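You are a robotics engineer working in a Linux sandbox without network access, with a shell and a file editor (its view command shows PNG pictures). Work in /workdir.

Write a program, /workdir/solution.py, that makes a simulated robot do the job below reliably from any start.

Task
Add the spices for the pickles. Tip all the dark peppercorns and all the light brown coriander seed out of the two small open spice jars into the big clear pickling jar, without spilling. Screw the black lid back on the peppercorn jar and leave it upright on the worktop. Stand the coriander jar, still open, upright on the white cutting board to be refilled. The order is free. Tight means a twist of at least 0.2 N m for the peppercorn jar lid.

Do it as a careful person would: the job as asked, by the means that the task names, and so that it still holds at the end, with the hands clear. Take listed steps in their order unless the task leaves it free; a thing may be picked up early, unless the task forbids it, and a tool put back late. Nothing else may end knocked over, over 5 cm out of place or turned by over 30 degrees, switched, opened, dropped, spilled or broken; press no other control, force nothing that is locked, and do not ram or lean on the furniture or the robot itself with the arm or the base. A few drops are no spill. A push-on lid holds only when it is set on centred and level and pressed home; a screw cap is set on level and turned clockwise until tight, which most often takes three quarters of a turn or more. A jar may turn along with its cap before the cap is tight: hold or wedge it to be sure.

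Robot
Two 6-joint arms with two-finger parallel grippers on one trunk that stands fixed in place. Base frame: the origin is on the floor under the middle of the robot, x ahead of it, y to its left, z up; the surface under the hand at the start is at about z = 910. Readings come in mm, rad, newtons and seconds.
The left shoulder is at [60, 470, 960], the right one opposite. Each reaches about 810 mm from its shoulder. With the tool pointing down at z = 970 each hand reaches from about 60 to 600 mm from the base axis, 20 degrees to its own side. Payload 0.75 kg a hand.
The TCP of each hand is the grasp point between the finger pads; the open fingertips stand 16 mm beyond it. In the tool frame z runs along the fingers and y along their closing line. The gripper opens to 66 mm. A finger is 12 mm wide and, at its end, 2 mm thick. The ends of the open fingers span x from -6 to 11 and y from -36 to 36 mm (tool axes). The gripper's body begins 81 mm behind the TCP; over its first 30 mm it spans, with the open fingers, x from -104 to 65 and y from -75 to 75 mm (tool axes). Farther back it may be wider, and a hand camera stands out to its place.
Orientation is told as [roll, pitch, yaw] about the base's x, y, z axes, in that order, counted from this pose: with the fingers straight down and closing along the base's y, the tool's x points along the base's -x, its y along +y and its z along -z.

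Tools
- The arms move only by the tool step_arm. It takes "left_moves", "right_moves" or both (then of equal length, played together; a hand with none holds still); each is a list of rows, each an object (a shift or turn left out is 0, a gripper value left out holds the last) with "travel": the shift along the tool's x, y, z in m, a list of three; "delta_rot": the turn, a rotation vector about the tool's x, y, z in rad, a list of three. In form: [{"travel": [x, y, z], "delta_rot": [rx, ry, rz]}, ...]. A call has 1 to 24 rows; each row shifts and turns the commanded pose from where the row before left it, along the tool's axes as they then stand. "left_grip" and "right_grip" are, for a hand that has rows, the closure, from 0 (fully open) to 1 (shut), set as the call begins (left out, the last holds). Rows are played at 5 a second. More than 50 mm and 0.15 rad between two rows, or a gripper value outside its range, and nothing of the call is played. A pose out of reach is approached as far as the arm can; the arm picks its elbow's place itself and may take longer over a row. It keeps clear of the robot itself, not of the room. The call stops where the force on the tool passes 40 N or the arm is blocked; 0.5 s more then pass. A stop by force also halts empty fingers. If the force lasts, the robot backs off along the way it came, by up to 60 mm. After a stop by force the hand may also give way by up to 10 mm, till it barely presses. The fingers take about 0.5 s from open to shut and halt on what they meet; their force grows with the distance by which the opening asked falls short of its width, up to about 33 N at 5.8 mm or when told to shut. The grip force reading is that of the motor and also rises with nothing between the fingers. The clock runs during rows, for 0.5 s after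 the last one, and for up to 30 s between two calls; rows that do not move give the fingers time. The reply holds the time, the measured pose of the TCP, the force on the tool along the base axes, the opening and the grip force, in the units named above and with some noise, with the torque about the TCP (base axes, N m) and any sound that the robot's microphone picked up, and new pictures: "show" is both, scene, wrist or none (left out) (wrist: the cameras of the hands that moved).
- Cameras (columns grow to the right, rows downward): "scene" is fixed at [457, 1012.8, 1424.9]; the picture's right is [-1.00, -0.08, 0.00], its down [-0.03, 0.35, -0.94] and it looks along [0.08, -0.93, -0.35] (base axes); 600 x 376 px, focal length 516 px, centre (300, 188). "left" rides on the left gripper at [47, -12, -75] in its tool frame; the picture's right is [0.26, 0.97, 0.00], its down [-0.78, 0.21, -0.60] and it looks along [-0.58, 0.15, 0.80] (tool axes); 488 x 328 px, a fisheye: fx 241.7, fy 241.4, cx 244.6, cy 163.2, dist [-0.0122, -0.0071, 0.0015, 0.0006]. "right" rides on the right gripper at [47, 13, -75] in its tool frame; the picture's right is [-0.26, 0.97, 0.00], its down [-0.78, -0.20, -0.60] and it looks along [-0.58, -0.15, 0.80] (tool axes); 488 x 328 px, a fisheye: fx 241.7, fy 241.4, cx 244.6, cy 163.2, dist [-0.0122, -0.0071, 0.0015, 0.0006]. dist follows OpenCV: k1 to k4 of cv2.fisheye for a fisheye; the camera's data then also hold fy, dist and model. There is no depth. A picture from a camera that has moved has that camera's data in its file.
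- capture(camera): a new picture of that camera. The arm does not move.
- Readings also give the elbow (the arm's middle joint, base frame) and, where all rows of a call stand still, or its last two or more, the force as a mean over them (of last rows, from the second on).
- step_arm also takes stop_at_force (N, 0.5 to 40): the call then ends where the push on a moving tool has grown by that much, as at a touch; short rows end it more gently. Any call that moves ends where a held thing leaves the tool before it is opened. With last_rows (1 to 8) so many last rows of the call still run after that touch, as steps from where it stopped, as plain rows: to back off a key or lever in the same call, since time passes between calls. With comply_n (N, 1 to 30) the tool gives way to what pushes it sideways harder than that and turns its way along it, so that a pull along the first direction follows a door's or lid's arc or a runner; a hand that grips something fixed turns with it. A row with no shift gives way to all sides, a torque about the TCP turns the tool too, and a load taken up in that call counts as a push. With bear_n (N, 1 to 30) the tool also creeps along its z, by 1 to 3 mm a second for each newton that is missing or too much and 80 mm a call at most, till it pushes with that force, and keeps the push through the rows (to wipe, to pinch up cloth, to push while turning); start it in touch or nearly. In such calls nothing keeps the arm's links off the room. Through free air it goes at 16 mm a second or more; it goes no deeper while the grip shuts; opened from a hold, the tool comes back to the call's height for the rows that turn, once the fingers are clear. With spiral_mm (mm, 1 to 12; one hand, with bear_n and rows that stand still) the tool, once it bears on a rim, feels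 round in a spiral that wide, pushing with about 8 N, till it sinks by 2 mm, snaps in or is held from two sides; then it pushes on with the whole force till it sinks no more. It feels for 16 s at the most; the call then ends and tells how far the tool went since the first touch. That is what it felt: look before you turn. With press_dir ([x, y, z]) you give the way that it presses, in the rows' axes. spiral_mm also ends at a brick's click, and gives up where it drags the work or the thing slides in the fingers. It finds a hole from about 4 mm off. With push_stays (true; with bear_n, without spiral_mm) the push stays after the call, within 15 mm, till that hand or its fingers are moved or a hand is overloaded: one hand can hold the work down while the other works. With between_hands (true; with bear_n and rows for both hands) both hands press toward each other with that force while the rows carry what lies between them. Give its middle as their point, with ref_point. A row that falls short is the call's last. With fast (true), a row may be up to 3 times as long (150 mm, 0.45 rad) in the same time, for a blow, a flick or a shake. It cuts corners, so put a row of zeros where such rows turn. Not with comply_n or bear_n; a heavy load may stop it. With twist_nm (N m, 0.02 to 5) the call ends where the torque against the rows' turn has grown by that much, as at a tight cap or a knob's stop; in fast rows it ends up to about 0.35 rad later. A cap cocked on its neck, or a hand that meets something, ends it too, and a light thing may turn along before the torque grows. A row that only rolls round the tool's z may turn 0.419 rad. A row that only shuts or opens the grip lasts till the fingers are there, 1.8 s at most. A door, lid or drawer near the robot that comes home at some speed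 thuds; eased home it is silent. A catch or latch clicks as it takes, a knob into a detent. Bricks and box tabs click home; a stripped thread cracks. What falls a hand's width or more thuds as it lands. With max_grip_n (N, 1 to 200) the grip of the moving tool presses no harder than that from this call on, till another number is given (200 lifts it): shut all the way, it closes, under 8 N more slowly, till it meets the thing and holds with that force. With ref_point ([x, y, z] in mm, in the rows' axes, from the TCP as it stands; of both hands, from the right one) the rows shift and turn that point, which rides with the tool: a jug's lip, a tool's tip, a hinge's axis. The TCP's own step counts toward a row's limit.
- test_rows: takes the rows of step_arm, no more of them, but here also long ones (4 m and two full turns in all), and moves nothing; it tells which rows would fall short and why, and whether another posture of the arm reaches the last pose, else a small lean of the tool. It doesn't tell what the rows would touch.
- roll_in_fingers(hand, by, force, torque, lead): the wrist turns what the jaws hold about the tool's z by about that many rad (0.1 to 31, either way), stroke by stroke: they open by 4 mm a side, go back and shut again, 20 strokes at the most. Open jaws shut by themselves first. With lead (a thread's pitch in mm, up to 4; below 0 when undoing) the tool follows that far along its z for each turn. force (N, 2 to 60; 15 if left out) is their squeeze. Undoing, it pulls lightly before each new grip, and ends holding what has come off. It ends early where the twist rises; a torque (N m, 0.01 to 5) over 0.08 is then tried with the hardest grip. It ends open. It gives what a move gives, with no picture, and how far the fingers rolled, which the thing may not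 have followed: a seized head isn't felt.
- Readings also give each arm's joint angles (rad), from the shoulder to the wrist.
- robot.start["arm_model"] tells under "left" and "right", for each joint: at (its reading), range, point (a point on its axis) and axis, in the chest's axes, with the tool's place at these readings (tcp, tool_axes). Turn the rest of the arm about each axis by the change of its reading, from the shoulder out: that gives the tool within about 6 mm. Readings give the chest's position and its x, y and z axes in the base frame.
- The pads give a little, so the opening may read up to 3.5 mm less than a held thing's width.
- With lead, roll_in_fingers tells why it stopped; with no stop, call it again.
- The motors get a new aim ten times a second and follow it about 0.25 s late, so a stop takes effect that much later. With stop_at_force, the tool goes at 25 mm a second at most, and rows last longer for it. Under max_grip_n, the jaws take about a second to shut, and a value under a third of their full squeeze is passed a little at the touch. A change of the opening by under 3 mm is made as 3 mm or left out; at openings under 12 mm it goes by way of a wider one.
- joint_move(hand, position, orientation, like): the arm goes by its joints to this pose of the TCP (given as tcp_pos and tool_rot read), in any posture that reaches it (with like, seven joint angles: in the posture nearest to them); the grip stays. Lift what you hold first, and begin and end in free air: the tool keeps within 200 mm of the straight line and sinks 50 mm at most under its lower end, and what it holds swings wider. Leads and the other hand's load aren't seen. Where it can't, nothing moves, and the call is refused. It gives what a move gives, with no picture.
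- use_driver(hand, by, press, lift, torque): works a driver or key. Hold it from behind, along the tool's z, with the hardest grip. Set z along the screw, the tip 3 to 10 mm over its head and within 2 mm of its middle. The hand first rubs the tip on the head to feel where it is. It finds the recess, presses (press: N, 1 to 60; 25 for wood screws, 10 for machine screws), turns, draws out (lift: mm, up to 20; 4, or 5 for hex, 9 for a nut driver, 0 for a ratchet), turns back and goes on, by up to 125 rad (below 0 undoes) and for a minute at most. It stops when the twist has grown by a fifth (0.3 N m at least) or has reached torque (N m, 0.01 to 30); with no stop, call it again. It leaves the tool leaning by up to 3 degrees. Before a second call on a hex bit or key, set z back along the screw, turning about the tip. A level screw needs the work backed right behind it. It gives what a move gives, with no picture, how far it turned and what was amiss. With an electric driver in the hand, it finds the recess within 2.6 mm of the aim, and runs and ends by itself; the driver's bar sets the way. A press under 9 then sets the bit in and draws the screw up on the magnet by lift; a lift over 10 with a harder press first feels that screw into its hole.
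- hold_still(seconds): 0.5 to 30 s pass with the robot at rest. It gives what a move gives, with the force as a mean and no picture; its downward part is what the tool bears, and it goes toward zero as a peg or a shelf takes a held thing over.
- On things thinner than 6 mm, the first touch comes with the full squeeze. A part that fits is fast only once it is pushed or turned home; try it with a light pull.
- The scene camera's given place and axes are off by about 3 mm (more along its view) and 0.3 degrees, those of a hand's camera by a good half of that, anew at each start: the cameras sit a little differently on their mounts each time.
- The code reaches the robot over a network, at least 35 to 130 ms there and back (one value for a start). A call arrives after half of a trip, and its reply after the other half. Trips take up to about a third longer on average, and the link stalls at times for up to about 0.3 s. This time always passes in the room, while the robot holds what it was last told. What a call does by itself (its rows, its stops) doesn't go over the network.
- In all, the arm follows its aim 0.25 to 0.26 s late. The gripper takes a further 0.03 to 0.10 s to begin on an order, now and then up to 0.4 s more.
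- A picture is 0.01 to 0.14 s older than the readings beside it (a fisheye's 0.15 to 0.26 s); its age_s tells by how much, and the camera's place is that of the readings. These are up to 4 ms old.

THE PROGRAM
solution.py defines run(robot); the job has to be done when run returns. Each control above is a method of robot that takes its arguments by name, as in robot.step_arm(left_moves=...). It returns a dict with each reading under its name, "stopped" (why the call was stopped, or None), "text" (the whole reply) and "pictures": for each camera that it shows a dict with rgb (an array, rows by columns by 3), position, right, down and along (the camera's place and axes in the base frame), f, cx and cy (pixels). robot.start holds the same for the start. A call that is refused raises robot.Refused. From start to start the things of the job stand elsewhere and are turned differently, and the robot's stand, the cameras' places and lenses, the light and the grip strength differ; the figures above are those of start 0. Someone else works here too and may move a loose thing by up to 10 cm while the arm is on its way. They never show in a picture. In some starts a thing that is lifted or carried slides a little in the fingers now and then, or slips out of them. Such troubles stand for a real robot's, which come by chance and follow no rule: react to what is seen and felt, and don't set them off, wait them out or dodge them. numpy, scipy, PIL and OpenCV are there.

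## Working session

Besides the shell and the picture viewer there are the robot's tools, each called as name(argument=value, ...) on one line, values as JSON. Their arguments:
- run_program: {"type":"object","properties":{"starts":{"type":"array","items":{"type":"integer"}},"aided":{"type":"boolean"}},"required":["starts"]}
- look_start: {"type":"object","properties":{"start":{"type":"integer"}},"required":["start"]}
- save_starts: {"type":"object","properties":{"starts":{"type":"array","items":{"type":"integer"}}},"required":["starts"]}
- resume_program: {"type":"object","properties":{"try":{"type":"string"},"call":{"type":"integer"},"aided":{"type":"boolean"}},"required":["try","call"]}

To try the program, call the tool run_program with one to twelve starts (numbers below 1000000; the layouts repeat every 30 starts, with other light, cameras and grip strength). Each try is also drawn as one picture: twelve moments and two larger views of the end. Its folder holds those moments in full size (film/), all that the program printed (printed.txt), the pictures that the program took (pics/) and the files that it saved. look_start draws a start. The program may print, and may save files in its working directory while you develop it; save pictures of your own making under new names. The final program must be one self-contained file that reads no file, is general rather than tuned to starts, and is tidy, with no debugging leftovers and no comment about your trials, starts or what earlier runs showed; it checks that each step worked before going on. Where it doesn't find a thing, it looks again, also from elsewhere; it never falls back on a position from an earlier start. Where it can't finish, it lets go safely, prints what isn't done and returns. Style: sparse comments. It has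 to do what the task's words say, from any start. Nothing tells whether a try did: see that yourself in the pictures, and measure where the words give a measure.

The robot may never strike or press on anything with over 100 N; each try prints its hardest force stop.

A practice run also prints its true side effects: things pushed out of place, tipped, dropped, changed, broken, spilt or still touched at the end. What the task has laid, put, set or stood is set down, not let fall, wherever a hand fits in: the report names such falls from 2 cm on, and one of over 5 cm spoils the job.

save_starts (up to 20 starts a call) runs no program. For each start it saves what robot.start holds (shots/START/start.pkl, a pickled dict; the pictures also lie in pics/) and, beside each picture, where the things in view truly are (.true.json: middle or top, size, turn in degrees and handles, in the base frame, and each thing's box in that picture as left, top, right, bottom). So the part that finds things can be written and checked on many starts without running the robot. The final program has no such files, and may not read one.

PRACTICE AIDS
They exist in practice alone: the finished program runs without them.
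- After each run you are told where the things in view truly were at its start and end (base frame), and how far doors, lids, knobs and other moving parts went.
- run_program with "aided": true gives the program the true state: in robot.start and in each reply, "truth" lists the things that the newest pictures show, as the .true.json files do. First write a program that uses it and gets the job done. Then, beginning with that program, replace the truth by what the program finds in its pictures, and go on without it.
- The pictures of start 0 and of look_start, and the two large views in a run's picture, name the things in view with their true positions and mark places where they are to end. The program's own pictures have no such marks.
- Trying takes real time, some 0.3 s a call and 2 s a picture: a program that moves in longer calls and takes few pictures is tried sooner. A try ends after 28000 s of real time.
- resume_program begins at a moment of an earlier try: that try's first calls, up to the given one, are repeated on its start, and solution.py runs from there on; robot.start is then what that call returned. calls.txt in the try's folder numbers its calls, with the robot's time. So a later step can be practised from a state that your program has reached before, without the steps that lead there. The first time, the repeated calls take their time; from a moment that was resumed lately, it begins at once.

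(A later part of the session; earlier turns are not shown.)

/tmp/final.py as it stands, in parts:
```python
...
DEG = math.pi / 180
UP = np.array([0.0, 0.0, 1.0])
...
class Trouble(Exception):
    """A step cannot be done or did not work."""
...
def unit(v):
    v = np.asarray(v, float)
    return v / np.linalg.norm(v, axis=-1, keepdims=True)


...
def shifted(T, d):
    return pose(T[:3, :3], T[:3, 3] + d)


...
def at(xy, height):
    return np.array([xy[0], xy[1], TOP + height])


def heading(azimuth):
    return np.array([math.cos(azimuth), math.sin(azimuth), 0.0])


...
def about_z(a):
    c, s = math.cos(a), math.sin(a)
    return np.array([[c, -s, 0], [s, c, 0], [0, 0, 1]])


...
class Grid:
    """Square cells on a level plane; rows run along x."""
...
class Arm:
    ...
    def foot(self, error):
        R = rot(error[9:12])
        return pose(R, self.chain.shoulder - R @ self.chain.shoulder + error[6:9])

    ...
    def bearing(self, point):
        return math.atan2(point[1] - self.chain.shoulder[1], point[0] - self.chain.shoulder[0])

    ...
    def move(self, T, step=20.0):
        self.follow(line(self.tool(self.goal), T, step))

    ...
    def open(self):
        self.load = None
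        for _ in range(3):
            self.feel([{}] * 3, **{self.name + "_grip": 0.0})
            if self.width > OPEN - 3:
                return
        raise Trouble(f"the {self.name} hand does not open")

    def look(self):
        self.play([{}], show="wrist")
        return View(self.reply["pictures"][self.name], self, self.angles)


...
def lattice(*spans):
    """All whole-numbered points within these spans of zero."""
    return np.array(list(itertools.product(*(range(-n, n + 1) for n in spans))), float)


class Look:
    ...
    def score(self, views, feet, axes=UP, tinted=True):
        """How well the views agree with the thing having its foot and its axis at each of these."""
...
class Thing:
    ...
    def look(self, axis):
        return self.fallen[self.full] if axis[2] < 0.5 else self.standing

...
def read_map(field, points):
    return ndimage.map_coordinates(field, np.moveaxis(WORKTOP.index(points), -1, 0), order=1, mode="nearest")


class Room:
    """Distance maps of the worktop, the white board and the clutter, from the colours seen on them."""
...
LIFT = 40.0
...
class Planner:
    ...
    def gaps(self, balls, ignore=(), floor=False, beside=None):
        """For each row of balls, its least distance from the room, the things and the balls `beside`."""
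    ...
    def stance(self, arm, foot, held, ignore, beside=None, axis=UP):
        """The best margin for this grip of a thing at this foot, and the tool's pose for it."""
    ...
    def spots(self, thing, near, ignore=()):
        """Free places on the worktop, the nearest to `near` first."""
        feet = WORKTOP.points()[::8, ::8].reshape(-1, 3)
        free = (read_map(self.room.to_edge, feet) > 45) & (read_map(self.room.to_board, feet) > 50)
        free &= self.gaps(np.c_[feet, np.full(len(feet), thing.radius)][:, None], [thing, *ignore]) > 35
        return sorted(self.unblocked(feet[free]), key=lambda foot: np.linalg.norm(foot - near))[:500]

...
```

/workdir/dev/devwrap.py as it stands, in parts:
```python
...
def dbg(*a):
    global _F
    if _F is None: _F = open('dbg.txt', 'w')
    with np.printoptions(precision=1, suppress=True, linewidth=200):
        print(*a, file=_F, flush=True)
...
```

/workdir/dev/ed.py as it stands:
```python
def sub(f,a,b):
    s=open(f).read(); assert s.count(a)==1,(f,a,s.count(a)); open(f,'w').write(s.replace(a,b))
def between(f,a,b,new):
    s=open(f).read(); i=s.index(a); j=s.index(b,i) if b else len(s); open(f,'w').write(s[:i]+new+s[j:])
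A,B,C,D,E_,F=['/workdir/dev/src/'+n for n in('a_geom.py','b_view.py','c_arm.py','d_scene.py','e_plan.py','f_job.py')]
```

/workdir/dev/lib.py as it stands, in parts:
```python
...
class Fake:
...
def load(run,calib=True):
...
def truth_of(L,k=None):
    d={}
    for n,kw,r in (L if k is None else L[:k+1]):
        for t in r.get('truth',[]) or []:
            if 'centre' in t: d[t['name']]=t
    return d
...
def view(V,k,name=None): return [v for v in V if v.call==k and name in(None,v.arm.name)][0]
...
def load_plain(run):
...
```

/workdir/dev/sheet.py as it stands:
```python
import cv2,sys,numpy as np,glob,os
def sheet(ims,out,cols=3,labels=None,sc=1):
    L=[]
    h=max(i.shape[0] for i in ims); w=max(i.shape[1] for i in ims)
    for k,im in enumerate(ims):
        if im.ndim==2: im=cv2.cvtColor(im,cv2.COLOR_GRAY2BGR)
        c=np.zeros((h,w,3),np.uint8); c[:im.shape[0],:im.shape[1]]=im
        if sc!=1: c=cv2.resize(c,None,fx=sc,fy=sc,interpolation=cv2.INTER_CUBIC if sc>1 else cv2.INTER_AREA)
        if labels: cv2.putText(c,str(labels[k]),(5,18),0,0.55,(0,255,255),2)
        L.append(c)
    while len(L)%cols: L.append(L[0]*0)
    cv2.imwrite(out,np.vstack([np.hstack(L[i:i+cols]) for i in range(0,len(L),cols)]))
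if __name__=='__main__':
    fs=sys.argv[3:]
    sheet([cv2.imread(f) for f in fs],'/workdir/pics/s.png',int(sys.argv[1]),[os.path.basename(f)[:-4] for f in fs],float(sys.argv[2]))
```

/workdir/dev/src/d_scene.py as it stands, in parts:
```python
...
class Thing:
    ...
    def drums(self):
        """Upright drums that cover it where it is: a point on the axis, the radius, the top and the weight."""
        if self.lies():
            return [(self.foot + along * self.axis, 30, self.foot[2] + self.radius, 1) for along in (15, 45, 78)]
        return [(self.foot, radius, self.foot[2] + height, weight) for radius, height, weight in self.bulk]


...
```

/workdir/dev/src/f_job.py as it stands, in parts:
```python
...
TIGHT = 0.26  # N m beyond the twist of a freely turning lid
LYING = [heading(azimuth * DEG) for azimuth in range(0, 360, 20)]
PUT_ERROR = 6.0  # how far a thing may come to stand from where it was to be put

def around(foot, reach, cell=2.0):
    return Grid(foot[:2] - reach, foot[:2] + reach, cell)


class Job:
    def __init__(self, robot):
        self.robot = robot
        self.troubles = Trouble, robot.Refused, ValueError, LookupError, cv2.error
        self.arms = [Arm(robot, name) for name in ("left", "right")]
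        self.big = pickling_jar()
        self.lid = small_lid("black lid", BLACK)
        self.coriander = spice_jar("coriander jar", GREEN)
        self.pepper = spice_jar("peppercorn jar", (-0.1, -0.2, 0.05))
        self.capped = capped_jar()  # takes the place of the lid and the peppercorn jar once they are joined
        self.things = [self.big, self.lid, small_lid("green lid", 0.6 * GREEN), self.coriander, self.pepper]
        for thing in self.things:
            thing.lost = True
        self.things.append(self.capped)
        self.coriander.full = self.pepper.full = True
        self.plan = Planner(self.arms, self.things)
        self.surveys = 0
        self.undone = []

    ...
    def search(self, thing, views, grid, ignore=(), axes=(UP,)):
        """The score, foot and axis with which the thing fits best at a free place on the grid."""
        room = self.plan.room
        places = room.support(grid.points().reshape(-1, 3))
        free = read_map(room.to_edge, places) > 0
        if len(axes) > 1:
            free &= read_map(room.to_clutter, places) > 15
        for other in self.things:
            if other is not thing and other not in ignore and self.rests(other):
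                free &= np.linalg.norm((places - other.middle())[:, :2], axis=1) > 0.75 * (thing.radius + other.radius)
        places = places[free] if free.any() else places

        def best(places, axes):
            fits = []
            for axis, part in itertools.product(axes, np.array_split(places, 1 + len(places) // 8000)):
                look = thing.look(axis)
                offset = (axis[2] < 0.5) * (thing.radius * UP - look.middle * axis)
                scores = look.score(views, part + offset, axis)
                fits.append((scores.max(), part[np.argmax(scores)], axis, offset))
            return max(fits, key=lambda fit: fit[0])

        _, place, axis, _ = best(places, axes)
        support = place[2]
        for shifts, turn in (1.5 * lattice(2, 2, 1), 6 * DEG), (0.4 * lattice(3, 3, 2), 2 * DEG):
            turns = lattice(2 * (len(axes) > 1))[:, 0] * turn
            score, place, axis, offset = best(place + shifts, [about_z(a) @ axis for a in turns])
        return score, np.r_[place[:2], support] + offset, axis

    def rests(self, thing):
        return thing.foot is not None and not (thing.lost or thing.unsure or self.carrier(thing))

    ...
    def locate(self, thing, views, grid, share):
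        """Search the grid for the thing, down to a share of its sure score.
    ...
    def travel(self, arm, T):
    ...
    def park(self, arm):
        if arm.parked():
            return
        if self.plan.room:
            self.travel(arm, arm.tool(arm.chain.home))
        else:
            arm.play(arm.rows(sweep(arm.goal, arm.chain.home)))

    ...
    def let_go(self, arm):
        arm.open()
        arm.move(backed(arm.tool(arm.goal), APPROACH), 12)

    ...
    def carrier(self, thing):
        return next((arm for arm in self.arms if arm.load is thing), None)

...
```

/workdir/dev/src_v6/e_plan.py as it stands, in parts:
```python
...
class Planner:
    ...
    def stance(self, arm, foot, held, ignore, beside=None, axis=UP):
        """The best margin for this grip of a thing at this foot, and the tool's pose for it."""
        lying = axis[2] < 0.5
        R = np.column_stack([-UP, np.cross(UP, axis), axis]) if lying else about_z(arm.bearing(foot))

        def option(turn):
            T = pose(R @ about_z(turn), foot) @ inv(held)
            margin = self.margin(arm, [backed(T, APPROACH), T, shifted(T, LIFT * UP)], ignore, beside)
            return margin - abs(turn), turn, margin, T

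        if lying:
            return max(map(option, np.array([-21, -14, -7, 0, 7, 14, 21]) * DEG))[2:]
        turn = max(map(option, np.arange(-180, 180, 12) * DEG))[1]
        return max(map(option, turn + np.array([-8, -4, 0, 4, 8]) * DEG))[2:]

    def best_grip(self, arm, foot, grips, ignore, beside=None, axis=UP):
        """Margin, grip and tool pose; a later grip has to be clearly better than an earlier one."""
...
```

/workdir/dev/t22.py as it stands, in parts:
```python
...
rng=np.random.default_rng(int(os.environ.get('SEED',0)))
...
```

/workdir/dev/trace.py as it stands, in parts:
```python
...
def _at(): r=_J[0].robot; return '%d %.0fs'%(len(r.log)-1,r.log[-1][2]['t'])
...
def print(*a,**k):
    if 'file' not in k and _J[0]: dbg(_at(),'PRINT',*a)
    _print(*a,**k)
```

```bash
cd /workdir/dev; cp -r src src_v7; python3 - <<'E'
from ed import *
sub(F,"LYING = [heading(azimuth * DEG) for azimuth in range(0, 360, 20)]\n",
"LYING = [unit(heading(azimuth * DEG) + rise * UP) for azimuth in range(0, 360, 20) for rise in (0, 0.13, 0.26)]\n")
sub(F,"(thing.radius * UP - look.middle * axis)\n                scores = look.score(views, part + offset, axis)\n","(thing.radius * UP - look.middle * axis * [1, 1, 0])\n                scores = look.score(views, part + offset, axis)\n")
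E
cat > t101.py <<'E'
exec(open('lib.py').read())
J,V=load_plain('034_start323'); J.coriander.foot=at((640,-368),10); J.pepper.full=False; J.lid.unsure=True
for ks in (224,226,229),(224,),(226,),(229,),(221,),[v.call for v in V if 233<=v.call<=275]:
  vs=[view(V,k) for k in ks]
  for r in range(3):
    t0=time.time(); s,f,a=J.search(J.pepper,vs,around(at((357,300),0),140,2.5),axes=LYING[r::3]); print(len(ks),r,'%.2f'%s,f+46.5*a,a,'%.0fs'%(time.time()-t0))
E
export OMP_NUM_THREADS=1; python3 t101.py
```

```text
3 0 0.22 [404.75 222.08 934.  ] [-0.93 -0.37  0.  ] 6s
3 1 0.25 [396.98 228.61 939.99] [-0.88 -0.47  0.13] 6s
3 2 0.31 [379.36 230.43 945.7 ] [ 0.57 -0.78  0.25] 6s
1 0 0.39 [406.76 221.74 934.  ] [-0.94 -0.34  0.  ] 2s
1 1 0.36 [401.35 225.79 939.99] [-0.89 -0.43  0.13] 2s
1 2 0.32 [387.87 231.97 945.7 ] [-0.7  -0.67  0.25] 2s
1 0 0.41 [414.06 240.42 934.  ] [-0.74 -0.67  0.  ] 2s
1 1 0.35 [391.99 240.58 939.99] [-0.17 -0.98  0.13] 2s
1 2 0.34 [388.7  239.96 945.7 ] [-0.51 -0.82  0.25] 2s
1 0 0.38 [394.88 205.95 934.  ] [-0.64  0.77  0.  ] 2s
1 1 0.35 [382.3  223.29 939.99] [ 0.55 -0.82  0.13] 2s
1 2 0.32 [389.6  217.07 945.7 ] [-0.39  0.88  0.25] 2s
1 0 0.40 [385.18 226.06 934.  ] [ 0.67 -0.74  0.  ] 2s
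1 1 0.36 [380.8  228.69 939.99] [ 0.55 -0.82  0.13] 1s
1 2 0.36 [382.46 236.03 945.7 ] [ 0.57 -0.78  0.25] 1s
18 0 0.15 [379.48 227.71 934.  ] [ 0.62 -0.79  0.  ] 19s
18 1 0.18 [378.33 229.85 939.99] [ 0.58 -0.8   0.13] 20s
18 2 0.20 [376.17 229.53 945.7 ] [ 0.62 -0.74  0.25] 21s
```

```bash
cd /workdir/dev; cat > t102.py <<'E'
exec(open('lib.py').read())
import re
run=sys.argv[1]; lines=[l for l in open(f'/workdir/runs/{run}/dbg.txt') if re.search(r'search (\w+ jar) 3 .*LYING',l)]
if lines:
  L,arms,V=load(run); J=Job(Fake(L[0][2])); J.arms[:]=arms; J.plan.room=Room(V[:18],L[0][1]['specks'])
  J.locate(J.big,V[:18],Grid((200,-680),(760,560),4.0),0.55)
  for l in lines[:3]:
    k=int(l.split()[0]); name=re.search(r'search (\w+ jar)',l)[1]; th={'coriander jar':J.coriander,'peppercorn jar':J.pepper,'capped jar':J.capped}[name]
    vs=[v for v in V if v.call<=k][-3:]; t=truth_of(L,k)['peppercorn jar' if name=='capped jar' else name]
    th.full=not any('seeds' in x and int(x.split()[0])<k for x in open(f'/workdir/runs/{run}/dbg.txt').readlines()[::1] if 'seeds' in x) if th is J.coriander else sum('seeds' in x and int(x.split()[0])<k for x in open(f'/workdir/runs/{run}/dbg.txt'))<2
    o=[]
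    for r in range(3):
        s,f,a=J.search(th,vs,around(at(t['centre'],0),120,3.),axes=LYING[r::3]); o.append('%.2f/%.0f'%(s,np.linalg.norm((f+46.5*a-t['centre'])[:2])))
    print(run,k,name,th.full,'tilt',t['tilt'],'logged',l.split()[7],*o,flush=True)
E
export OMP_NUM_THREADS=1; ls ../runs | grep -E '^0(29|3[0-3])' | timeout 570 xargs -P2 -n1 python3 t102.py 2>&1 | cut -c1-150
```

```text
030_start188 189 peppercorn jar False tilt 90 logged 0.28 0.28/1 0.21/24 0.18/27
031_start163 112 peppercorn jar True tilt 90 logged 0.27 0.27/3 0.28/6 0.25/98
030_start188 200 peppercorn jar False tilt 90 logged 0.37 0.37/2 0.24/5 0.28/169
031_start163 121 peppercorn jar True tilt 90 logged 0.29 0.29/4 0.28/8 0.24/36
031_start163 141 peppercorn jar True tilt 90 logged 0.29 0.28/4 0.27/9 0.24/38
031_start199 68 coriander jar True tilt 90 logged 0.28 0.28/8 0.25/9 0.30/134
031_start199 77 coriander jar True tilt 90 logged 0.35 0.35/7 0.26/134 0.23/121
032_start210 68 coriander jar True tilt 90 logged 0.31 0.31/4 0.31/7 0.30/10
031_start199 86 coriander jar True tilt 90 logged 0.34 0.33/6 0.26/136 0.24/122
032_start210 77 coriander jar True tilt 90 logged 0.33 0.33/3 0.31/6 0.31/126
032_start211 134 peppercorn jar False tilt 90 logged 0.40 0.40/1 0.28/4 0.25/13
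032_start212 66 coriander jar True tilt 90 logged 0.47 0.47/2 0.48/2 0.40/7
032_start211 143 peppercorn jar False tilt 90 logged 0.45 0.45/1 0.25/10 0.21/162
032_start212 75 coriander jar True tilt 90 logged 0.48 0.48/1 0.40/3 0.38/9
032_start211 222 peppercorn jar False tilt 0 logged 0.26 0.22/112 0.12/50 0.18/33
032_start214 93 coriander jar False tilt 90 logged 0.41 0.41/3 0.40/2 0.35/6
032_start216 66 coriander jar True tilt 90 logged 0.53 0.53/2 0.50/5 0.40/8
032_start214 102 coriander jar False tilt 90 logged 0.39 0.39/4 0.35/4 0.30/6
032_start216 75 coriander jar True tilt 90 logged 0.41 0.41/3 0.37/3 0.35/11
032_start220 136 coriander jar False tilt 90 logged 0.38 0.38/12 0.34/4 0.30/8
032_start218 66 coriander jar True tilt 90 logged 0.43 0.43/2 0.36/11 0.26/111
032_start220 146 coriander jar False tilt 90 logged 0.36 0.36/12 0.32/9 0.31/5
032_start218 75 coriander jar True tilt 90 logged 0.43 0.43/3 0.34/8 0.26/107
032_start224 161 peppercorn jar False tilt 90 logged 0.35 0.35/10 0.26/11 0.21/15
032_start227 118 coriander jar False tilt 90 logged 0.32 0.32/9 0.31/13 0.31/18
032_start224 170 peppercorn jar False tilt 90 logged 0.36 0.36/10 0.25/11 0.19/18
032_start227 127 coriander jar False tilt 90 logged 0.29 0.29/14 0.28/15 0.27/20
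032_start229 109 peppercorn jar True tilt 90 logged 0.44 0.44/6 0.42/7 0.38/9
032_start237 70 coriander jar True tilt 90 logged 0.42 0.44/4 0.45/3 0.42/12
032_start229 118 peppercorn jar True tilt 90 logged 0.41 0.41/5 0.36/13 0.34/4
032_start237 79 coriander jar True tilt 90 logged 0.43 0.43/5 0.41/5 0.39/12
032_start238 74 coriander jar True tilt 90 logged 0.36 0.36/3 0.32/7 0.30/141
033_start254 164 coriander jar False tilt 90 logged 0.40 0.39/13 0.39/9 0.40/10
033_start254 173 coriander jar False tilt 90 logged 0.35 0.35/9 0.35/10 0.30/20
032_start238 84 coriander jar True tilt 90 logged 0.39 0.39/2 0.39/7 0.33/15
033_start263 138 coriander jar False tilt 90 logged 0.42 0.42/9 0.40/9 0.33/13
033_start263 147 coriander jar False tilt 90 logged 0.38 0.38/9 0.34/9 0.29/13
033_start263 166 coriander jar False tilt 90 logged 0.36 0.36/9 0.35/8 0.31/10
```

```bash
cd /workdir/dev; python3 - <<'E'
from ed import *
sub(F,"for rise in (0, 0.13, 0.26)]\n","for rise in (0, 0.24)]\n")
sub(F,"LYING = [unit(","LYING = [  # flat, or propped on a lid\n    unit(")
sub(F,"            return max(fits, key=lambda fit: fit[0])\n\n        _, place","            return max(fits, key=lambda fit: fit[0] - 0.15 * fit[2][2])\n\n        _, place")
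sub(F,"""        if len(axes) > 1:
            free &= read_map(room.to_clutter, places) > 15
        for other in self.things:
            if other is not thing and other not in ignore and self.rests(other):
""","""        lying = len(axes) > 1
        if lying:
            free &= read_map(room.to_clutter, places) > 15
        for other in self.things:
            if other is not thing and other not in ignore and self.rests(other) and other.height > 20 * lying:
""")
sub(F,"offset = (axis[2] < 0.5) * (thing","offset = lying * (thing")
sub(F,"lattice(2 * (len(axes) > 1))","lattice(2 * lying)")
sub(F,"""            thing.lost = True
            raise Trouble(f"the {thing.name} is not seen where it was")
""","""            thing.lost = True
            self.pepper.unsure |= thing is self.lid and self.rests(self.pepper)  # it may have fallen on the lid
            raise Trouble(f"the {thing.name} is not seen where it was")
""")
sub(E_,"""        R = np.column_stack([-UP, np.cross(UP, axis), axis]) if lying else about_z(arm.bearing(foot))
""","""        if lying:
            side = unit(np.cross(UP, axis))
            R = np.column_stack([np.cross(side, axis), side, axis])
        else:
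            R = about_z(arm.bearing(foot))
""")
sub(D,"""            return [(self.foot + along * self.axis, 30, self.foot[2] + self.radius, 1) for along in (15, 45, 78)]
""","""            return [(point, 30, point[2] + self.radius, 1) for point in self.foot + np.outer((15, 45, 78), self.axis)]
""")
E
cat mode_fall.py; awk 'length>120' src/*.py
```

```text
LIMIT=1150
def _lay(self,jar,rng):
    arm=self.carrier(jar); home=jar.foot.copy(); full=jar.full; jar.full=False; self.park(arm)
    for i,foot in enumerate(self.plan.spots(jar,home+np.r_[rng.normal(0,35,2),0])):
        axis=heading(rng.uniform(0,6.3)); f=foot+24*UP-46*axis
        if self.plan.gaps(np.array([[[*(f+k*axis),26] for k in(10,46,85)]]),[jar])[0]<15: continue
        m,T=self.plan.stance(arm,f,arm.held,[jar],axis=axis)
        if m<5: continue
        m2,h,P=max((self.plan.best_grip(a,f,RAISING_GRIPS,[jar],axis=axis) for a in self.arms),key=lambda x:x[0])
        if abs(P[2,1])>.2 or i>150: break
    self.travel(arm,shifted(T,LIFT*UP)); arm.move(shifted(T,0*UP),8); self.let_go(arm)
    jar.full=full; jar.foot,jar.axis=f,axis; self.park(arm)
    dbg(_at(),'LAID',jar.name,foot,'heading %.0f'%(math.atan2(axis[1],axis[0])/DEG),'full',full,'lean %.0f'%(math.asin(P[2,1])/DEG),'grip',[h is x for x in RAISING_GRIPS].index(True),'m %.0f'%m2)
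    jar.foot,jar.axis,jar.unsure=foot+np.r_[rng.normal(0,25,2),0],UP,True
    raise Trouble('TEST laid')
_S={}
def _hook(name,when):
    f=getattr(Job,name)
    def g(s,*a):
        if s not in _S:
            r=np.random.default_rng(int(s.pepper.foot[0]*10)); _S[s]=[r,r.choice(['coriander','pepper']),r.choice(['full','empty'])]
        r,which,state=_S[s]; jar=getattr(s,which)
        if state==when and s.carrier(jar):
            _S[s][2]='done'; _lay(s,jar,r)
        return f(s,*a)
    setattr(Job,name,g)
_hook('pour','full'); _hook('cap','empty'); _hook('stand_on_board','empty')
```

```bash
cd /workdir/dev; python3 - <<'E'
from ed import *
sub(F,"""        for other in self.things:
            if other is not thing and other not in ignore and self.rests(other) and other.height > 20 * lying:
""","""            ignore = [*ignore, *(other for other in self.things if other.height < thing.radius)]
        for other in self.things:
            if other is not thing and other not in ignore and self.rests(other):
""")
E
cat > mode_prop.py <<'E'


LIMIT=1500
_cap=Job.cap; _S={}
def _c(self):
    jar=self.pepper; arm=self.carrier(jar)
    if self in _S or not arm or arm.name!='left': return _cap(self)
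    _S[self]=1; rng=np.random.default_rng(int(self.big.foot[0]*10)); self.park(arm)
    for i in range(300):
        along=rng.uniform(62,80); e=math.asin(15/(along-12)); axis=heading(rng.uniform(0,6.3))*math.cos(e)+math.sin(e)*UP
        f=self.lid.foot-along*axis*[1,1,0]+25*UP
        if self.plan.gaps(np.array([[[*(f+k*axis),26] for k in(10,46,85)]]),[jar,self.lid])[0]<10 or read_map(self.plan.room.to_edge,f[None])[0]<25: continue
        m,T=self.plan.stance(arm,f,arm.held,[jar,self.lid],axis=axis)
        if m>3: break
    else: return _cap(self)
    self.travel(arm,shifted(T,LIFT*UP)); arm.move(shifted(T,0*UP),8); self.let_go(arm)
    jar.foot,jar.axis=f,axis; self.park(arm)
    dbg(_at(),'LAID',f,axis,'m %.0f'%m)
    jar.foot,jar.axis=self.plan.spots(jar,f-70*axis)[0],UP
    jar.unsure=bool(rng.integers(2))
    raise Trouble('TEST laid')
Job.cap=_c
E
./build.sh "trace.py mode_prop.py"; export OMP_NUM_THREADS=1; python3 t86.py 4 5 | cut -c1-200; sed -n '/def search/,/def rests/p' src/f_job.py
```

```text
4 cor False [ 472. -209.] 29 big [516.  13.] r:g3/m24 ->(440,-232)
5 cor False [ 431. -179.] 103 big [519.  62.] r:g0/m30 ->(440,-216)
    def search(self, thing, views, grid, ignore=(), axes=(UP,)):
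        """The score, foot and axis with which the thing fits best at a free place on the grid."""
        room = self.plan.room
        places = room.support(grid.points().reshape(-1, 3))
        free = read_map(room.to_edge, places) > 0
        lying = len(axes) > 1
        if lying:
            free &= read_map(room.to_clutter, places) > 15
            ignore = [*ignore, *(other for other in self.things if other.height < thing.radius)]
        for other in self.things:
            if other is not thing and other not in ignore and self.rests(other):
                free &= np.linalg.norm((places - other.middle())[:, :2], axis=1) > 0.75 * (thing.radius + other.radius)
        places = places[free] if free.any() else places

        def best(places, axes):
            fits = []
            for axis, part in itertools.product(axes, np.array_split(places, 1 + len(places) // 8000)):
                look = thing.look(axis)
                offset = lying * (thing.radius * UP - look.middle * axis * [1, 1, 0])
                scores = look.score(views, part + offset, axis)
                fits.append((scores.max(), part[np.argmax(scores)], axis, offset))
            return max(fits, key=lambda fit: fit[0] - 0.15 * fit[2][2])

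        _, place, axis, _ = best(places, axes)
        support = place[2]
        for shifts, turn in (1.5 * lattice(2, 2, 1), 6 * DEG), (0.4 * lattice(3, 3, 2), 2 * DEG):
            turns = lattice(2 * lying)[:, 0] * turn
            score, place, axis, offset = best(place + shifts, [about_z(a) @ axis for a in turns])
        return score, np.r_[place[:2], support] + offset, axis

    def rests(self, thing):
```

run_program(starts=[270,271,273,274,275,277,278,282,286,293,295,298], aided=true)

```text
start 270: the program ran to its end; ended at 660 s after 337 calls; force stops 0; side effects: none; picture: runs/036_start270/film.png
truly, at the start (base frame, mm): peppercorn jar middle [492.0, 271.0, 956.0], turned 98.0 degrees; pickling jar middle [494.0, 95.0, 1005.0], turned -160.0 degrees; coriander jar middle [398.0, -175.0, 956.0], turned -99.0 degrees; peppercorn jar lid middle [380.0, 170.0, 917.0], turned -90.0 degrees; pickling cucumber middle [610.0, -287.0, 934.0], turned -132.0 degrees; top drawer middle [509.0, 478.0, 784.0], slid to 0.0 (shut 0.0, open 475.0); jar lid middle [650.0, 390.0, 916.0], turned -90.0 degrees
truly, at the end (base frame, mm): peppercorn jar middle [326.0, 104.0, 956.0], turned 59.0 degrees; pickling jar middle [494.0, 95.0, 1005.0], turned -160.0 degrees; coriander jar middle [635.0, -416.0, 966.0], turned -109.0 degrees; cutting board top [699.0, -310.0, 920.0], turned -90.0 degrees; peppercorn jar lid middle [326.0, 104.0, 999.0], turned -37.0 degrees; pickling cucumber middle [610.0, -287.0, 934.0], turned -132.0 degrees; jar lid middle [650.0, 390.0, 916.0], turned -90.0 degrees
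truly, parts that move: top drawer slides from 0 (shut) to 475 (open) mm: 0 at the start, 0 to 0 on the way, 0 at the end; kitchen scale tare button slides from 0 (shut) to 2 (open) mm: -0 at the start, -0 to -0 on the way, -0 at the end; wall cupboard light button slides from 0 (shut) to 2 (open) mm: -0 at the start, -0 to -0 on the way, -0 at the end; browning dial turns from 0 (shut) to 250 (open) degrees: 0 at the start, 0 to 0 on the way, 0 at the end
Trouble: the coriander jar has slipped out of the fingers
Trouble: TEST laid
Trouble: the peppercorn jar has fallen over
The lid holds a twist of 0.40 N m.
All done.

start 271: the program ran to its end; ended at 627 s after 306 calls; force stops 0; side effects: none; picture: runs/036_start271/film.png
truly, at the start (base frame, mm): peppercorn jar middle [438.0, 269.0, 956.0], turned 65.0 degrees; pickling jar middle [408.0, 15.0, 1005.0], turned -177.0 degrees; coriander jar middle [374.0, -153.0, 956.0], turned 25.0 degrees; cutting board top [649.0, -360.0, 920.0], turned -90.0 degrees; pickling cucumber middle [560.0, -337.0, 934.0], turned -132.0 degrees; kitchen scale tare button middle [574.0, 565.0, 929.0], slid to -0.0 (shut 0.0, open 2.0); pickling cucumber middle [536.0, -239.0, 935.0], turned -112.0 degrees; jar lid middle [600.0, 340.0, 916.0], turned -90.0 degrees; top drawer middle [459.0, 428.0, 784.0], slid to 0.0 (shut 0.0, open 475.0); pickling cucumber middle [567.0, -255.0, 934.0], turned -113.0 degrees; peppercorn jar lid middle [330.0, 120.0, 917.0], turned -90.0 degrees; cutting board middle [649.0, -379.0, 915.0], turned -89.0 degrees; pickling cucumber middle [661.0, -361.0, 935.0], turned -174.0 degrees
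truly, at the end (base frame, mm): peppercorn jar middle [253.0, 135.0, 956.0], turned 30.0 degrees; pickling jar middle [408.0, 15.0, 1005.0], turned -177.0 degrees; coriander jar middle [610.0, -461.0, 966.0], turned 17.0 degrees; cutting board top [649.0, -360.0, 920.0], turned -90.0 degrees; pickling cucumber middle [560.0, -337.0, 934.0], turned -132.0 degrees; peppercorn jar lid middle [253.0, 135.0, 999.0], turned -10.0 degrees; pickling cucumber middle [536.0, -239.0, 935.0], turned -112.0 degrees; jar lid middle [600.0, 340.0, 916.0], turned -90.0 degrees; top drawer middle [459.0, 428.0, 784.0], slid to 0.0 (shut 0.0, open 475.0); pickling cucumber middle [567.0, -255.0, 934.0], turned -113.0 degrees; cutting board middle [649.0, -379.0, 915.0], turned -89.0 degrees; pickling cucumber middle [661.0, -361.0, 935.0], turned -174.0 degrees; pickling cucumber middle [659.0, -313.0, 936.0], turned 173.0 degrees
truly, parts that move: kitchen scale tare button slides from 0 (shut) to 2 (open) mm: -0 at the start, -0 to -0 on the way, -0 at the end; top drawer slides from 0 (shut) to 475 (open) mm: 0 at the start, 0 to 0 on the way, 0 at the end; browning dial turns from 0 (shut) to 250 (open) degrees: 0 at the start, 0 to 0 on the way, 0 at the end; second drawer slides from 0 (shut) to 475 (open) mm: 0 at the start, 0 to 0 on the way, 0 at the end
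Trouble: TEST laid
Trouble: the peppercorn jar has fallen over
The lid holds a twist of 0.39 N m.
All done.

start 273: the program ran to its end; ended at 1199 s after 437 calls; force stops 0; side effects: pepper jar tipped; picture: runs/036_start273/film.png
truly, at the start (base frame, mm): peppercorn jar middle [410.0, 227.0, 956.0], turned 93.0 degrees; pickling jar middle [472.0, 14.0, 1005.0], turned 79.0 degrees; coriander jar middle [465.0, -210.0, 956.0], turned 103.0 degrees; cutting board top [699.0, -360.0, 920.0], turned -90.0 degrees; pickling cucumber middle [610.0, -337.0, 934.0], turned -132.0 degrees; pickling cucumber middle [586.0, -239.0, 935.0], turned -112.0 degrees; top drawer middle [509.0, 428.0, 784.0], slid to 0.0 (shut 0.0, open 475.0); peppercorn jar lid middle [380.0, 120.0, 917.0], turned -90.0 degrees; pickling cucumber middle [617.0, -255.0, 934.0], turned -113.0 degrees; jar lid middle [650.0, 340.0, 916.0], turned -90.0 degrees
truly, at the end (base frame, mm): peppercorn jar middle [392.0, 143.0, 947.0], turned 25.0 degrees; pickling jar middle [472.0, 14.0, 1005.0], turned 80.0 degrees; coriander jar middle [657.0, -463.0, 966.0], turned 98.0 degrees; cutting board top [699.0, -360.0, 920.0], turned -90.0 degrees; pickling cucumber middle [610.0, -337.0, 934.0], turned -132.0 degrees; kitchen scale tare button middle [624.0, 565.0, 929.0], slid to -0.0 (shut 0.0, open 2.0); pickling cucumber middle [586.0, -239.0, 935.0], turned -112.0 degrees; peppercorn jar lid middle [380.0, 120.0, 918.0], turned -90.0 degrees; pickling cucumber middle [617.0, -255.0, 934.0], turned -113.0 degrees
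truly, parts that move: top drawer slides from 0 (shut) to 475 (open) mm: 0 at the start, 0 to 0 on the way, 0 at the end; kitchen scale tare button slides from 0 (shut) to 2 (open) mm: -0 at the start, -0 to -0 on the way, -0 at the end; browning dial turns from 0 (shut) to 250 (open) degrees: 0 at the start, 0 to 0 on the way, 0 at the end; cancel button slides from 0 (shut) to 2 (open) mm: -0 at the start, -0 to -0 on the way, -0 at the end
Trouble: TEST laid
Trouble: the peppercorn jar has fallen over
Trouble: the peppercorn jar is not seen where it was
Trouble: the peppercorn jar is not found
Trouble: the peppercorn jar is not found
Trouble: the peppercorn jar is not found
Trouble: the peppercorn jar is not found
Trouble: the peppercorn jar is not found
Trouble: the peppercorn jar is not found
Trouble: the peppercorn jar is not found
Not done: screw the lid on the peppercorn jar.

start 274: the program ran to its end; ended at 635 s after 312 calls; force stops 0; side effects: none; picture: runs/036_start274/film.png
truly, at the start (base frame, mm): peppercorn jar middle [490.0, 182.0, 956.0], turned 95.0 degrees; pickling jar middle [516.0, 13.0, 1005.0], turned -91.0 degrees; coriander jar middle [437.0, -204.0, 956.0], turned -53.0 degrees; cutting board top [749.0, -310.0, 920.0], turned -90.0 degrees; peppercorn jar lid middle [430.0, 170.0, 917.0], turned -90.0 degrees
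truly, at the end (base frame, mm): peppercorn jar middle [353.0, 110.0, 956.0], turned 77.0 degrees; pickling jar middle [516.0, 13.0, 1005.0], turned -91.0 degrees; coriander jar middle [700.0, -411.0, 966.0], turned -68.0 degrees; cutting board top [749.0, -310.0, 920.0], turned -90.0 degrees; peppercorn jar lid middle [353.0, 110.0, 999.0], turned -138.0 degrees
truly, parts that move: browning dial turns from 0 (shut) to 250 (open) degrees: 0 at the start, 0 to 0 on the way, 0 at the end; cancel button slides from 0 (shut) to 2 (open) mm: -0 at the start, -0 to -0 on the way, -0 at the end; kitchen scale tare button slides from 0 (shut) to 2 (open) mm: -0 at the start, -0 to -0 on the way, -0 at the end; top drawer slides from 0 (shut) to 475 (open) mm: 0 at the start, 0 to 0 on the way, 0 at the end; second drawer slides from 0 (shut) to 475 (open) mm: 0 at the start, 0 to 0 on the way, 0 at the end
Trouble: TEST laid
Trouble: the peppercorn jar has fallen over
The lid holds a twist of 0.33 N m.
All done.

start 275: the program ran to its end; ended at 565 s after 306 calls; force stops 0; side effects: none; picture: runs/036_start275/film.png
truly, at the start (base frame, mm): peppercorn jar middle [500.0, 226.0, 956.0], turned 37.0 degrees; pickling jar middle [519.0, 62.0, 1005.0], turned 91.0 degrees; coriander jar middle [487.0, -173.0, 956.0], turned 34.0 degrees; peppercorn jar lid middle [430.0, 220.0, 917.0], turned -90.0 degrees
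truly, at the end (base frame, mm): peppercorn jar middle [361.0, 178.0, 956.0], turned 27.0 degrees; pickling jar middle [519.0, 62.0, 1005.0], turned 91.0 degrees; coriander jar middle [699.0, -362.0, 966.0], turned 19.0 degrees; cutting board top [749.0, -260.0, 920.0], turned -90.0 degrees; peppercorn jar lid middle [361.0, 178.0, 999.0], turned 146.0 degrees
truly, parts that move: browning dial turns from 0 (shut) to 250 (open) degrees: 0 at the start, 0 to 0 on the way, 0 at the end; kitchen scale tare button slides from 0 (shut) to 2 (open) mm: -0 at the start, -0 to -0 on the way, -0 at the end; top drawer slides from 0 (shut) to 475 (open) mm: 0 at the start, 0 to 0 on the way, 0 at the end
Trouble: TEST laid
Trouble: the peppercorn jar has fallen over
The lid holds a twist of 0.40 N m.
All done.

start 277: the program ran to its end; ended at 1330 s after 481 calls; force stops 0; side effects: pepper jar tipped; picture: runs/036_start277/film.png
truly, at the start (base frame, mm): peppercorn jar middle [464.0, 227.0, 956.0], turned 138.0 degrees; pickling jar middle [468.0, 33.0, 1005.0], turned 85.0 degrees; coriander jar middle [441.0, -121.0, 956.0], turned 159.0 degrees; cutting board top [699.0, -310.0, 920.0], turned -90.0 degrees; peppercorn jar lid middle [380.0, 170.0, 917.0], turned -90.0 degrees; pickling cucumber middle [610.0, -287.0, 934.0], turned -132.0 degrees; top drawer middle [509.0, 478.0, 784.0], slid to 0.0 (shut 0.0, open 475.0); jar lid middle [650.0, 390.0, 916.0], turned -90.0 degrees
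truly, at the end (base frame, mm): peppercorn jar middle [389.0, 172.0, 948.0], turned -30.0 degrees; pickling jar middle [468.0, 33.0, 1005.0], turned 85.0 degrees; coriander jar middle [648.0, -410.0, 966.0], turned 136.0 degrees; cutting board top [699.0, -310.0, 920.0], turned -90.0 degrees; peppercorn jar lid middle [380.0, 170.0, 917.0], turned -90.0 degrees; kitchen scale tare button middle [624.0, 615.0, 929.0], slid to -0.0 (shut 0.0, open 2.0); pickling cucumber middle [610.0, -287.0, 934.0], turned -132.0 degrees; jar lid middle [650.0, 390.0, 916.0], turned -90.0 degrees
truly, parts that move: top drawer slides from 0 (shut) to 475 (open) mm: 0 at the start, 0 to 0 on the way, 0 at the end; kitchen scale tare button slides from 0 (shut) to 2 (open) mm: -0 at the start, -0 to -0 on the way, -0 at the end
Trouble: TEST laid
Trouble: the peppercorn jar is not seen where it was
Trouble: the peppercorn jar is not found
Trouble: the peppercorn jar is not found
Trouble: the peppercorn jar is not found
Trouble: the peppercorn jar is not seen where it was
Trouble: the peppercorn jar is not found
Trouble: the peppercorn jar is not found
Trouble: the peppercorn jar is not found
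Trouble: the right arm fell short
Not done: screw the lid on the peppercorn jar.

start 278: the program ran to its end; ended at 905 s after 427 calls; force stops 0; side effects: none; picture: runs/036_start278/film.png
truly, at the start (base frame, mm): peppercorn jar middle [435.0, 218.0, 956.0], turned -70.0 degrees; pickling jar middle [420.0, 54.0, 1005.0], turned -177.0 degrees; coriander jar middle [377.0, -95.0, 956.0], turned 158.0 degrees; peppercorn jar lid middle [330.0, 220.0, 917.0], turned -90.0 degrees; jar lid middle [600.0, 440.0, 916.0], turned -90.0 degrees; kitchen scale tare button middle [574.0, 665.0, 929.0], slid to -0.0 (shut 0.0, open 2.0); pickling cucumber middle [560.0, -237.0, 934.0], turned -132.0 degrees
truly, at the end (base frame, mm): peppercorn jar middle [319.0, 230.0, 956.0], turned -15.0 degrees; pickling jar middle [420.0, 54.0, 1005.0], turned -177.0 degrees; coriander jar middle [592.0, -360.0, 966.0], turned 137.0 degrees; peppercorn jar lid middle [319.0, 230.0, 999.0], turned 36.0 degrees; jar lid middle [600.0, 440.0, 916.0], turned -90.0 degrees; pickling cucumber middle [560.0, -237.0, 934.0], turned -132.0 degrees
truly, parts that move: kitchen scale tare button slides from 0 (shut) to 2 (open) mm: -0 at the start, -0 to -0 on the way, -0 at the end; wall cupboard light button slides from 0 (shut) to 2 (open) mm: -0 at the start, -0 to -0 on the way, -0 at the end; top drawer slides from 0 (shut) to 475 (open) mm: 0 at the start, 0 to 0 on the way, 0 at the end; browning dial turns from 0 (shut) to 250 (open) degrees: 0 at the start, 0 to 0 on the way, 0 at the end; second drawer slides from 0 (shut) to 475 (open) mm: 0 at the start, 0 to 0 on the way, 0 at the end
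Trouble: TEST laid
Trouble: the peppercorn jar is not seen where it was
Trouble: the peppercorn jar is not found
The lid holds a twist of 0.41 N m.
All done.

start 282: the program ran to its end; ended at 810 s after 402 calls; force stops 0; side effects: none; picture: runs/036_start282/film.png
truly, at the start (base frame, mm): peppercorn jar middle [402.0, 313.0, 956.0], turned -46.0 degrees; pickling jar middle [489.0, 76.0, 1005.0], turned -14.0 degrees; coriander jar middle [437.0, -161.0, 956.0], turned -45.0 degrees; cutting board top [699.0, -310.0, 920.0], turned -90.0 degrees; peppercorn jar lid middle [380.0, 170.0, 917.0], turned -90.0 degrees; pickling cucumber middle [610.0, -287.0, 934.0], turned -132.0 degrees; top drawer middle [509.0, 478.0, 784.0], slid to 0.0 (shut 0.0, open 475.0); jar lid middle [650.0, 390.0, 916.0], turned -90.0 degrees
truly, at the end (base frame, mm): peppercorn jar middle [354.0, 182.0, 956.0], turned -88.0 degrees; pickling jar middle [489.0, 76.0, 1005.0], turned -14.0 degrees; coriander jar middle [640.0, -414.0, 966.0], turned -63.0 degrees; cutting board top [699.0, -310.0, 920.0], turned -90.0 degrees; peppercorn jar lid middle [354.0, 182.0, 999.0], turned -133.0 degrees; pickling cucumber middle [610.0, -287.0, 934.0], turned -132.0 degrees; jar lid middle [650.0, 390.0, 916.0], turned -90.0 degrees
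truly, parts that move: top drawer slides from 0 (shut) to 475 (open) mm: 0 at the start, 0 to 0 on the way, 0 at the end; kitchen scale tare button slides from 0 (shut) to 2 (open) mm: -0 at the start, -0 to -0 on the way, -0 at the end; browning dial turns from 0 (shut) to 250 (open) degrees: 0 at the start, 0 to 0 on the way, 0 at the end; second drawer slides from 0 (shut) to 475 (open) mm: 0 at the start, 0 to 0 on the way, 0 at the end
Trouble: the peppercorn jar has slipped out of the fingers
Trouble: TEST laid
Trouble: the peppercorn jar is not seen where it was
The lid holds a twist of 0.38 N m.
All done.

start 286: the program ran to its end; ended at 1269 s after 470 calls; force stops 0; side effects: pepper jar broken; picture: runs/036_start286/film.png
truly, at the start (base frame, mm): peppercorn jar middle [426.0, 324.0, 956.0], turned 52.0 degrees; pickling jar middle [463.0, 87.0, 1005.0], turned 96.0 degrees; coriander jar middle [391.0, -109.0, 956.0], turned -179.0 degrees; cutting board top [699.0, -260.0, 920.0], turned -90.0 degrees; peppercorn jar lid middle [380.0, 220.0, 917.0], turned -90.0 degrees; jar lid middle [650.0, 440.0, 916.0], turned -90.0 degrees; top drawer middle [509.0, 528.0, 784.0], slid to 0.0 (shut 0.0, open 475.0); pickling cucumber middle [610.0, -237.0, 934.0], turned -132.0 degrees
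truly, at the end (base frame, mm): peppercorn jar middle [8175.0, -29237.0, -60014.0], turned 40.0 degrees; pickling jar middle [463.0, 87.0, 1005.0], turned 96.0 degrees; coriander jar middle [640.0, -369.0, 966.0], turned 152.0 degrees; cutting board top [699.0, -260.0, 920.0], turned -90.0 degrees; peppercorn jar lid middle [391.0, 225.0, 917.0], turned -81.0 degrees; jar lid middle [650.0, 440.0, 916.0], turned -90.0 degrees; top drawer middle [509.0, 528.0, 784.0], slid to 0.0 (shut 0.0, open 475.0); kitchen scale tare button middle [624.0, 665.0, 929.0], slid to -0.0 (shut 0.0, open 2.0)
truly, parts that move: top drawer slides from 0 (shut) to 475 (open) mm: 0 at the start, 0 to 0 on the way, 0 at the end; kitchen scale tare button slides from 0 (shut) to 2 (open) mm: -0 at the start, -0 to -0 on the way, -0 at the end; second drawer slides from 0 (shut) to 475 (open) mm: 0 at the start, 0 to 0 on the way, 0 at the end
Trouble: TEST laid
Trouble: the peppercorn jar is not seen where it was
Trouble: the peppercorn jar is not found
Trouble: the peppercorn jar is not found
Trouble: the peppercorn jar is not found
Trouble: the peppercorn jar is not found
Trouble: the peppercorn jar is not found
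Trouble: the peppercorn jar is not found
Trouble: the peppercorn jar is not found
Trouble: the peppercorn jar is not found
Not done: screw the lid on the peppercorn jar.

start 293: the program ran to its end; ended at 1299 s after 544 calls; force stops 0; side effects: coriander jar tipped; coriander jar was dropped, not set down; picture: runs/036_start293/film.png
truly, at the start (base frame, mm): peppercorn jar middle [377.0, 297.0, 956.0], turned 136.0 degrees; pickling jar middle [500.0, 172.0, 1005.0], turned 78.0 degrees; coriander jar middle [517.0, 58.0, 956.0], turned -84.0 degrees; cutting board top [699.0, -260.0, 920.0], turned -90.0 degrees; peppercorn jar lid middle [380.0, 220.0, 917.0], turned -90.0 degrees; jar lid middle [650.0, 440.0, 916.0], turned -90.0 degrees; top drawer middle [509.0, 528.0, 784.0], slid to 0.0 (shut 0.0, open 475.0); pickling cucumber middle [610.0, -237.0, 934.0], turned -132.0 degrees
truly, at the end (base frame, mm): peppercorn jar middle [337.0, 231.0, 956.0], turned 110.0 degrees; pickling jar middle [500.0, 172.0, 1005.0], turned 78.0 degrees; coriander jar middle [508.0, 30.0, 934.0], turned -86.0 degrees; cutting board top [699.0, -260.0, 920.0], turned -90.0 degrees; peppercorn jar lid middle [337.0, 231.0, 999.0], turned -46.0 degrees; jar lid middle [650.0, 440.0, 916.0], turned -90.0 degrees; pickling cucumber middle [610.0, -237.0, 934.0], turned -132.0 degrees
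truly, parts that move: top drawer slides from 0 (shut) to 475 (open) mm: 0 at the start, 0 to 0 on the way, 0 at the end; kitchen scale tare button slides from 0 (shut) to 2 (open) mm: -0 at the start, -0 to -0 on the way, -0 at the end; second drawer slides from 0 (shut) to 475 (open) mm: 0 at the start, 0 to 0 on the way, 0 at the end
Trouble: stopped in row 13 (left hand): the held thing left the tool; the commanded pose is now the measured one
Trouble: the coriander jar has fallen over
Trouble: the coriander jar has been moved
Trouble: the left hand cannot get a view of the coriander jar
Trouble: the coriander jar has been moved
Trouble: the left hand has no room at the coriander jar
Trouble: the left hand has no room at the coriander jar
Trouble: the left hand has no room at the coriander jar
Trouble: the left hand has no room at the coriander jar
Trouble: the left hand has no room at the coriander jar
Trouble: TEST laid
Trouble: the peppercorn jar has fallen over
Trouble: the coriander jar has been moved
The lid holds a twist of 0.40 N m.
Not done: keep all seed in the coriander jar, which fell over; tip the coriander in; stand the coriander jar on the board.

start 295: the program ran to its end; ended at 613 s after 314 calls; force stops 0; side effects: none; picture: runs/036_start295/film.png
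truly, at the start (base frame, mm): peppercorn jar middle [434.0, 288.0, 956.0], turned 169.0 degrees; pickling jar middle [505.0, 40.0, 1005.0], turned 71.0 degrees; coriander jar middle [415.0, -228.0, 956.0], turned -26.0 degrees; cutting board top [699.0, -360.0, 920.0], turned -90.0 degrees; pickling cucumber middle [610.0, -337.0, 934.0], turned -132.0 degrees; pickling cucumber middle [586.0, -239.0, 935.0], turned -112.0 degrees; top drawer middle [509.0, 428.0, 784.0], slid to 0.0 (shut 0.0, open 475.0); peppercorn jar lid middle [380.0, 120.0, 917.0], turned -90.0 degrees; jar lid middle [650.0, 340.0, 916.0], turned -90.0 degrees; pickling cucumber middle [617.0, -255.0, 934.0], turned -113.0 degrees
truly, at the end (base frame, mm): peppercorn jar middle [326.0, 56.0, 956.0], turned 150.0 degrees; pickling jar middle [505.0, 40.0, 1005.0], turned 71.0 degrees; coriander jar middle [661.0, -453.0, 966.0], turned -30.0 degrees; cutting board top [699.0, -360.0, 920.0], turned -90.0 degrees; pickling cucumber middle [610.0, -337.0, 934.0], turned -132.0 degrees; pickling cucumber middle [586.0, -239.0, 935.0], turned -112.0 degrees; pickling cucumber middle [617.0, -255.0, 934.0], turned -113.0 degrees; jar lid middle [650.0, 340.0, 916.0], turned -90.0 degrees
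truly, parts that move: top drawer slides from 0 (shut) to 475 (open) mm: 0 at the start, 0 to 0 on the way, 0 at the end; kitchen scale tare button slides from 0 (shut) to 2 (open) mm: -0 at the start, -0 to -0 on the way, -0 at the end; wall cupboard light button slides from 0 (shut) to 2 (open) mm: -0 at the start, -0 to -0 on the way, -0 at the end; cancel button slides from 0 (shut) to 2 (open) mm: -0 at the start, -0 to -0 on the way, -0 at the end; second drawer slides from 0 (shut) to 475 (open) mm: 0 at the start, 0 to 0 on the way, 0 at the end
Trouble: TEST laid
Trouble: the peppercorn jar has fallen over
The lid holds a twist of 0.52 N m.
All done.

start 298: the program ran to its end; ended at 597 s after 298 calls; force stops 0; side effects: none; picture: runs/036_start298/film.png
truly, at the start (base frame, mm): peppercorn jar middle [414.0, 299.0, 956.0], turned -157.0 degrees; pickling jar middle [502.0, 119.0, 1005.0], turned -176.0 degrees; coriander jar middle [488.0, -35.0, 956.0], turned 64.0 degrees; cutting board top [699.0, -260.0, 920.0], turned -90.0 degrees; peppercorn jar lid middle [380.0, 220.0, 917.0], turned -90.0 degrees; jar lid middle [650.0, 440.0, 916.0], turned -90.0 degrees; top drawer middle [509.0, 528.0, 784.0], slid to 0.0 (shut 0.0, open 475.0); pickling cucumber middle [610.0, -237.0, 934.0], turned -132.0 degrees
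truly, at the end (base frame, mm): peppercorn jar middle [318.0, 168.0, 956.0], turned 170.0 degrees; pickling jar middle [502.0, 119.0, 1005.0], turned -176.0 degrees; coriander jar middle [649.0, -362.0, 966.0], turned -25.0 degrees; cutting board top [699.0, -260.0, 920.0], turned -90.0 degrees; peppercorn jar lid middle [318.0, 168.0, 999.0], turned -64.0 degrees; jar lid middle [650.0, 440.0, 916.0], turned -90.0 degrees; pickling cucumber middle [610.0, -237.0, 934.0], turned -132.0 degrees
truly, parts that move: top drawer slides from 0 (shut) to 475 (open) mm: 0 at the start, 0 to 0 on the way, 0 at the end; kitchen scale tare button slides from 0 (shut) to 2 (open) mm: -0 at the start, -0 to -0 on the way, -0 at the end; second drawer slides from 0 (shut) to 475 (open) mm: 0 at the start, 0 to 0 on the way, 0 at the end
Trouble: TEST laid
Trouble: the peppercorn jar has fallen over
The lid holds a twist of 0.36 N m.
All done.
```

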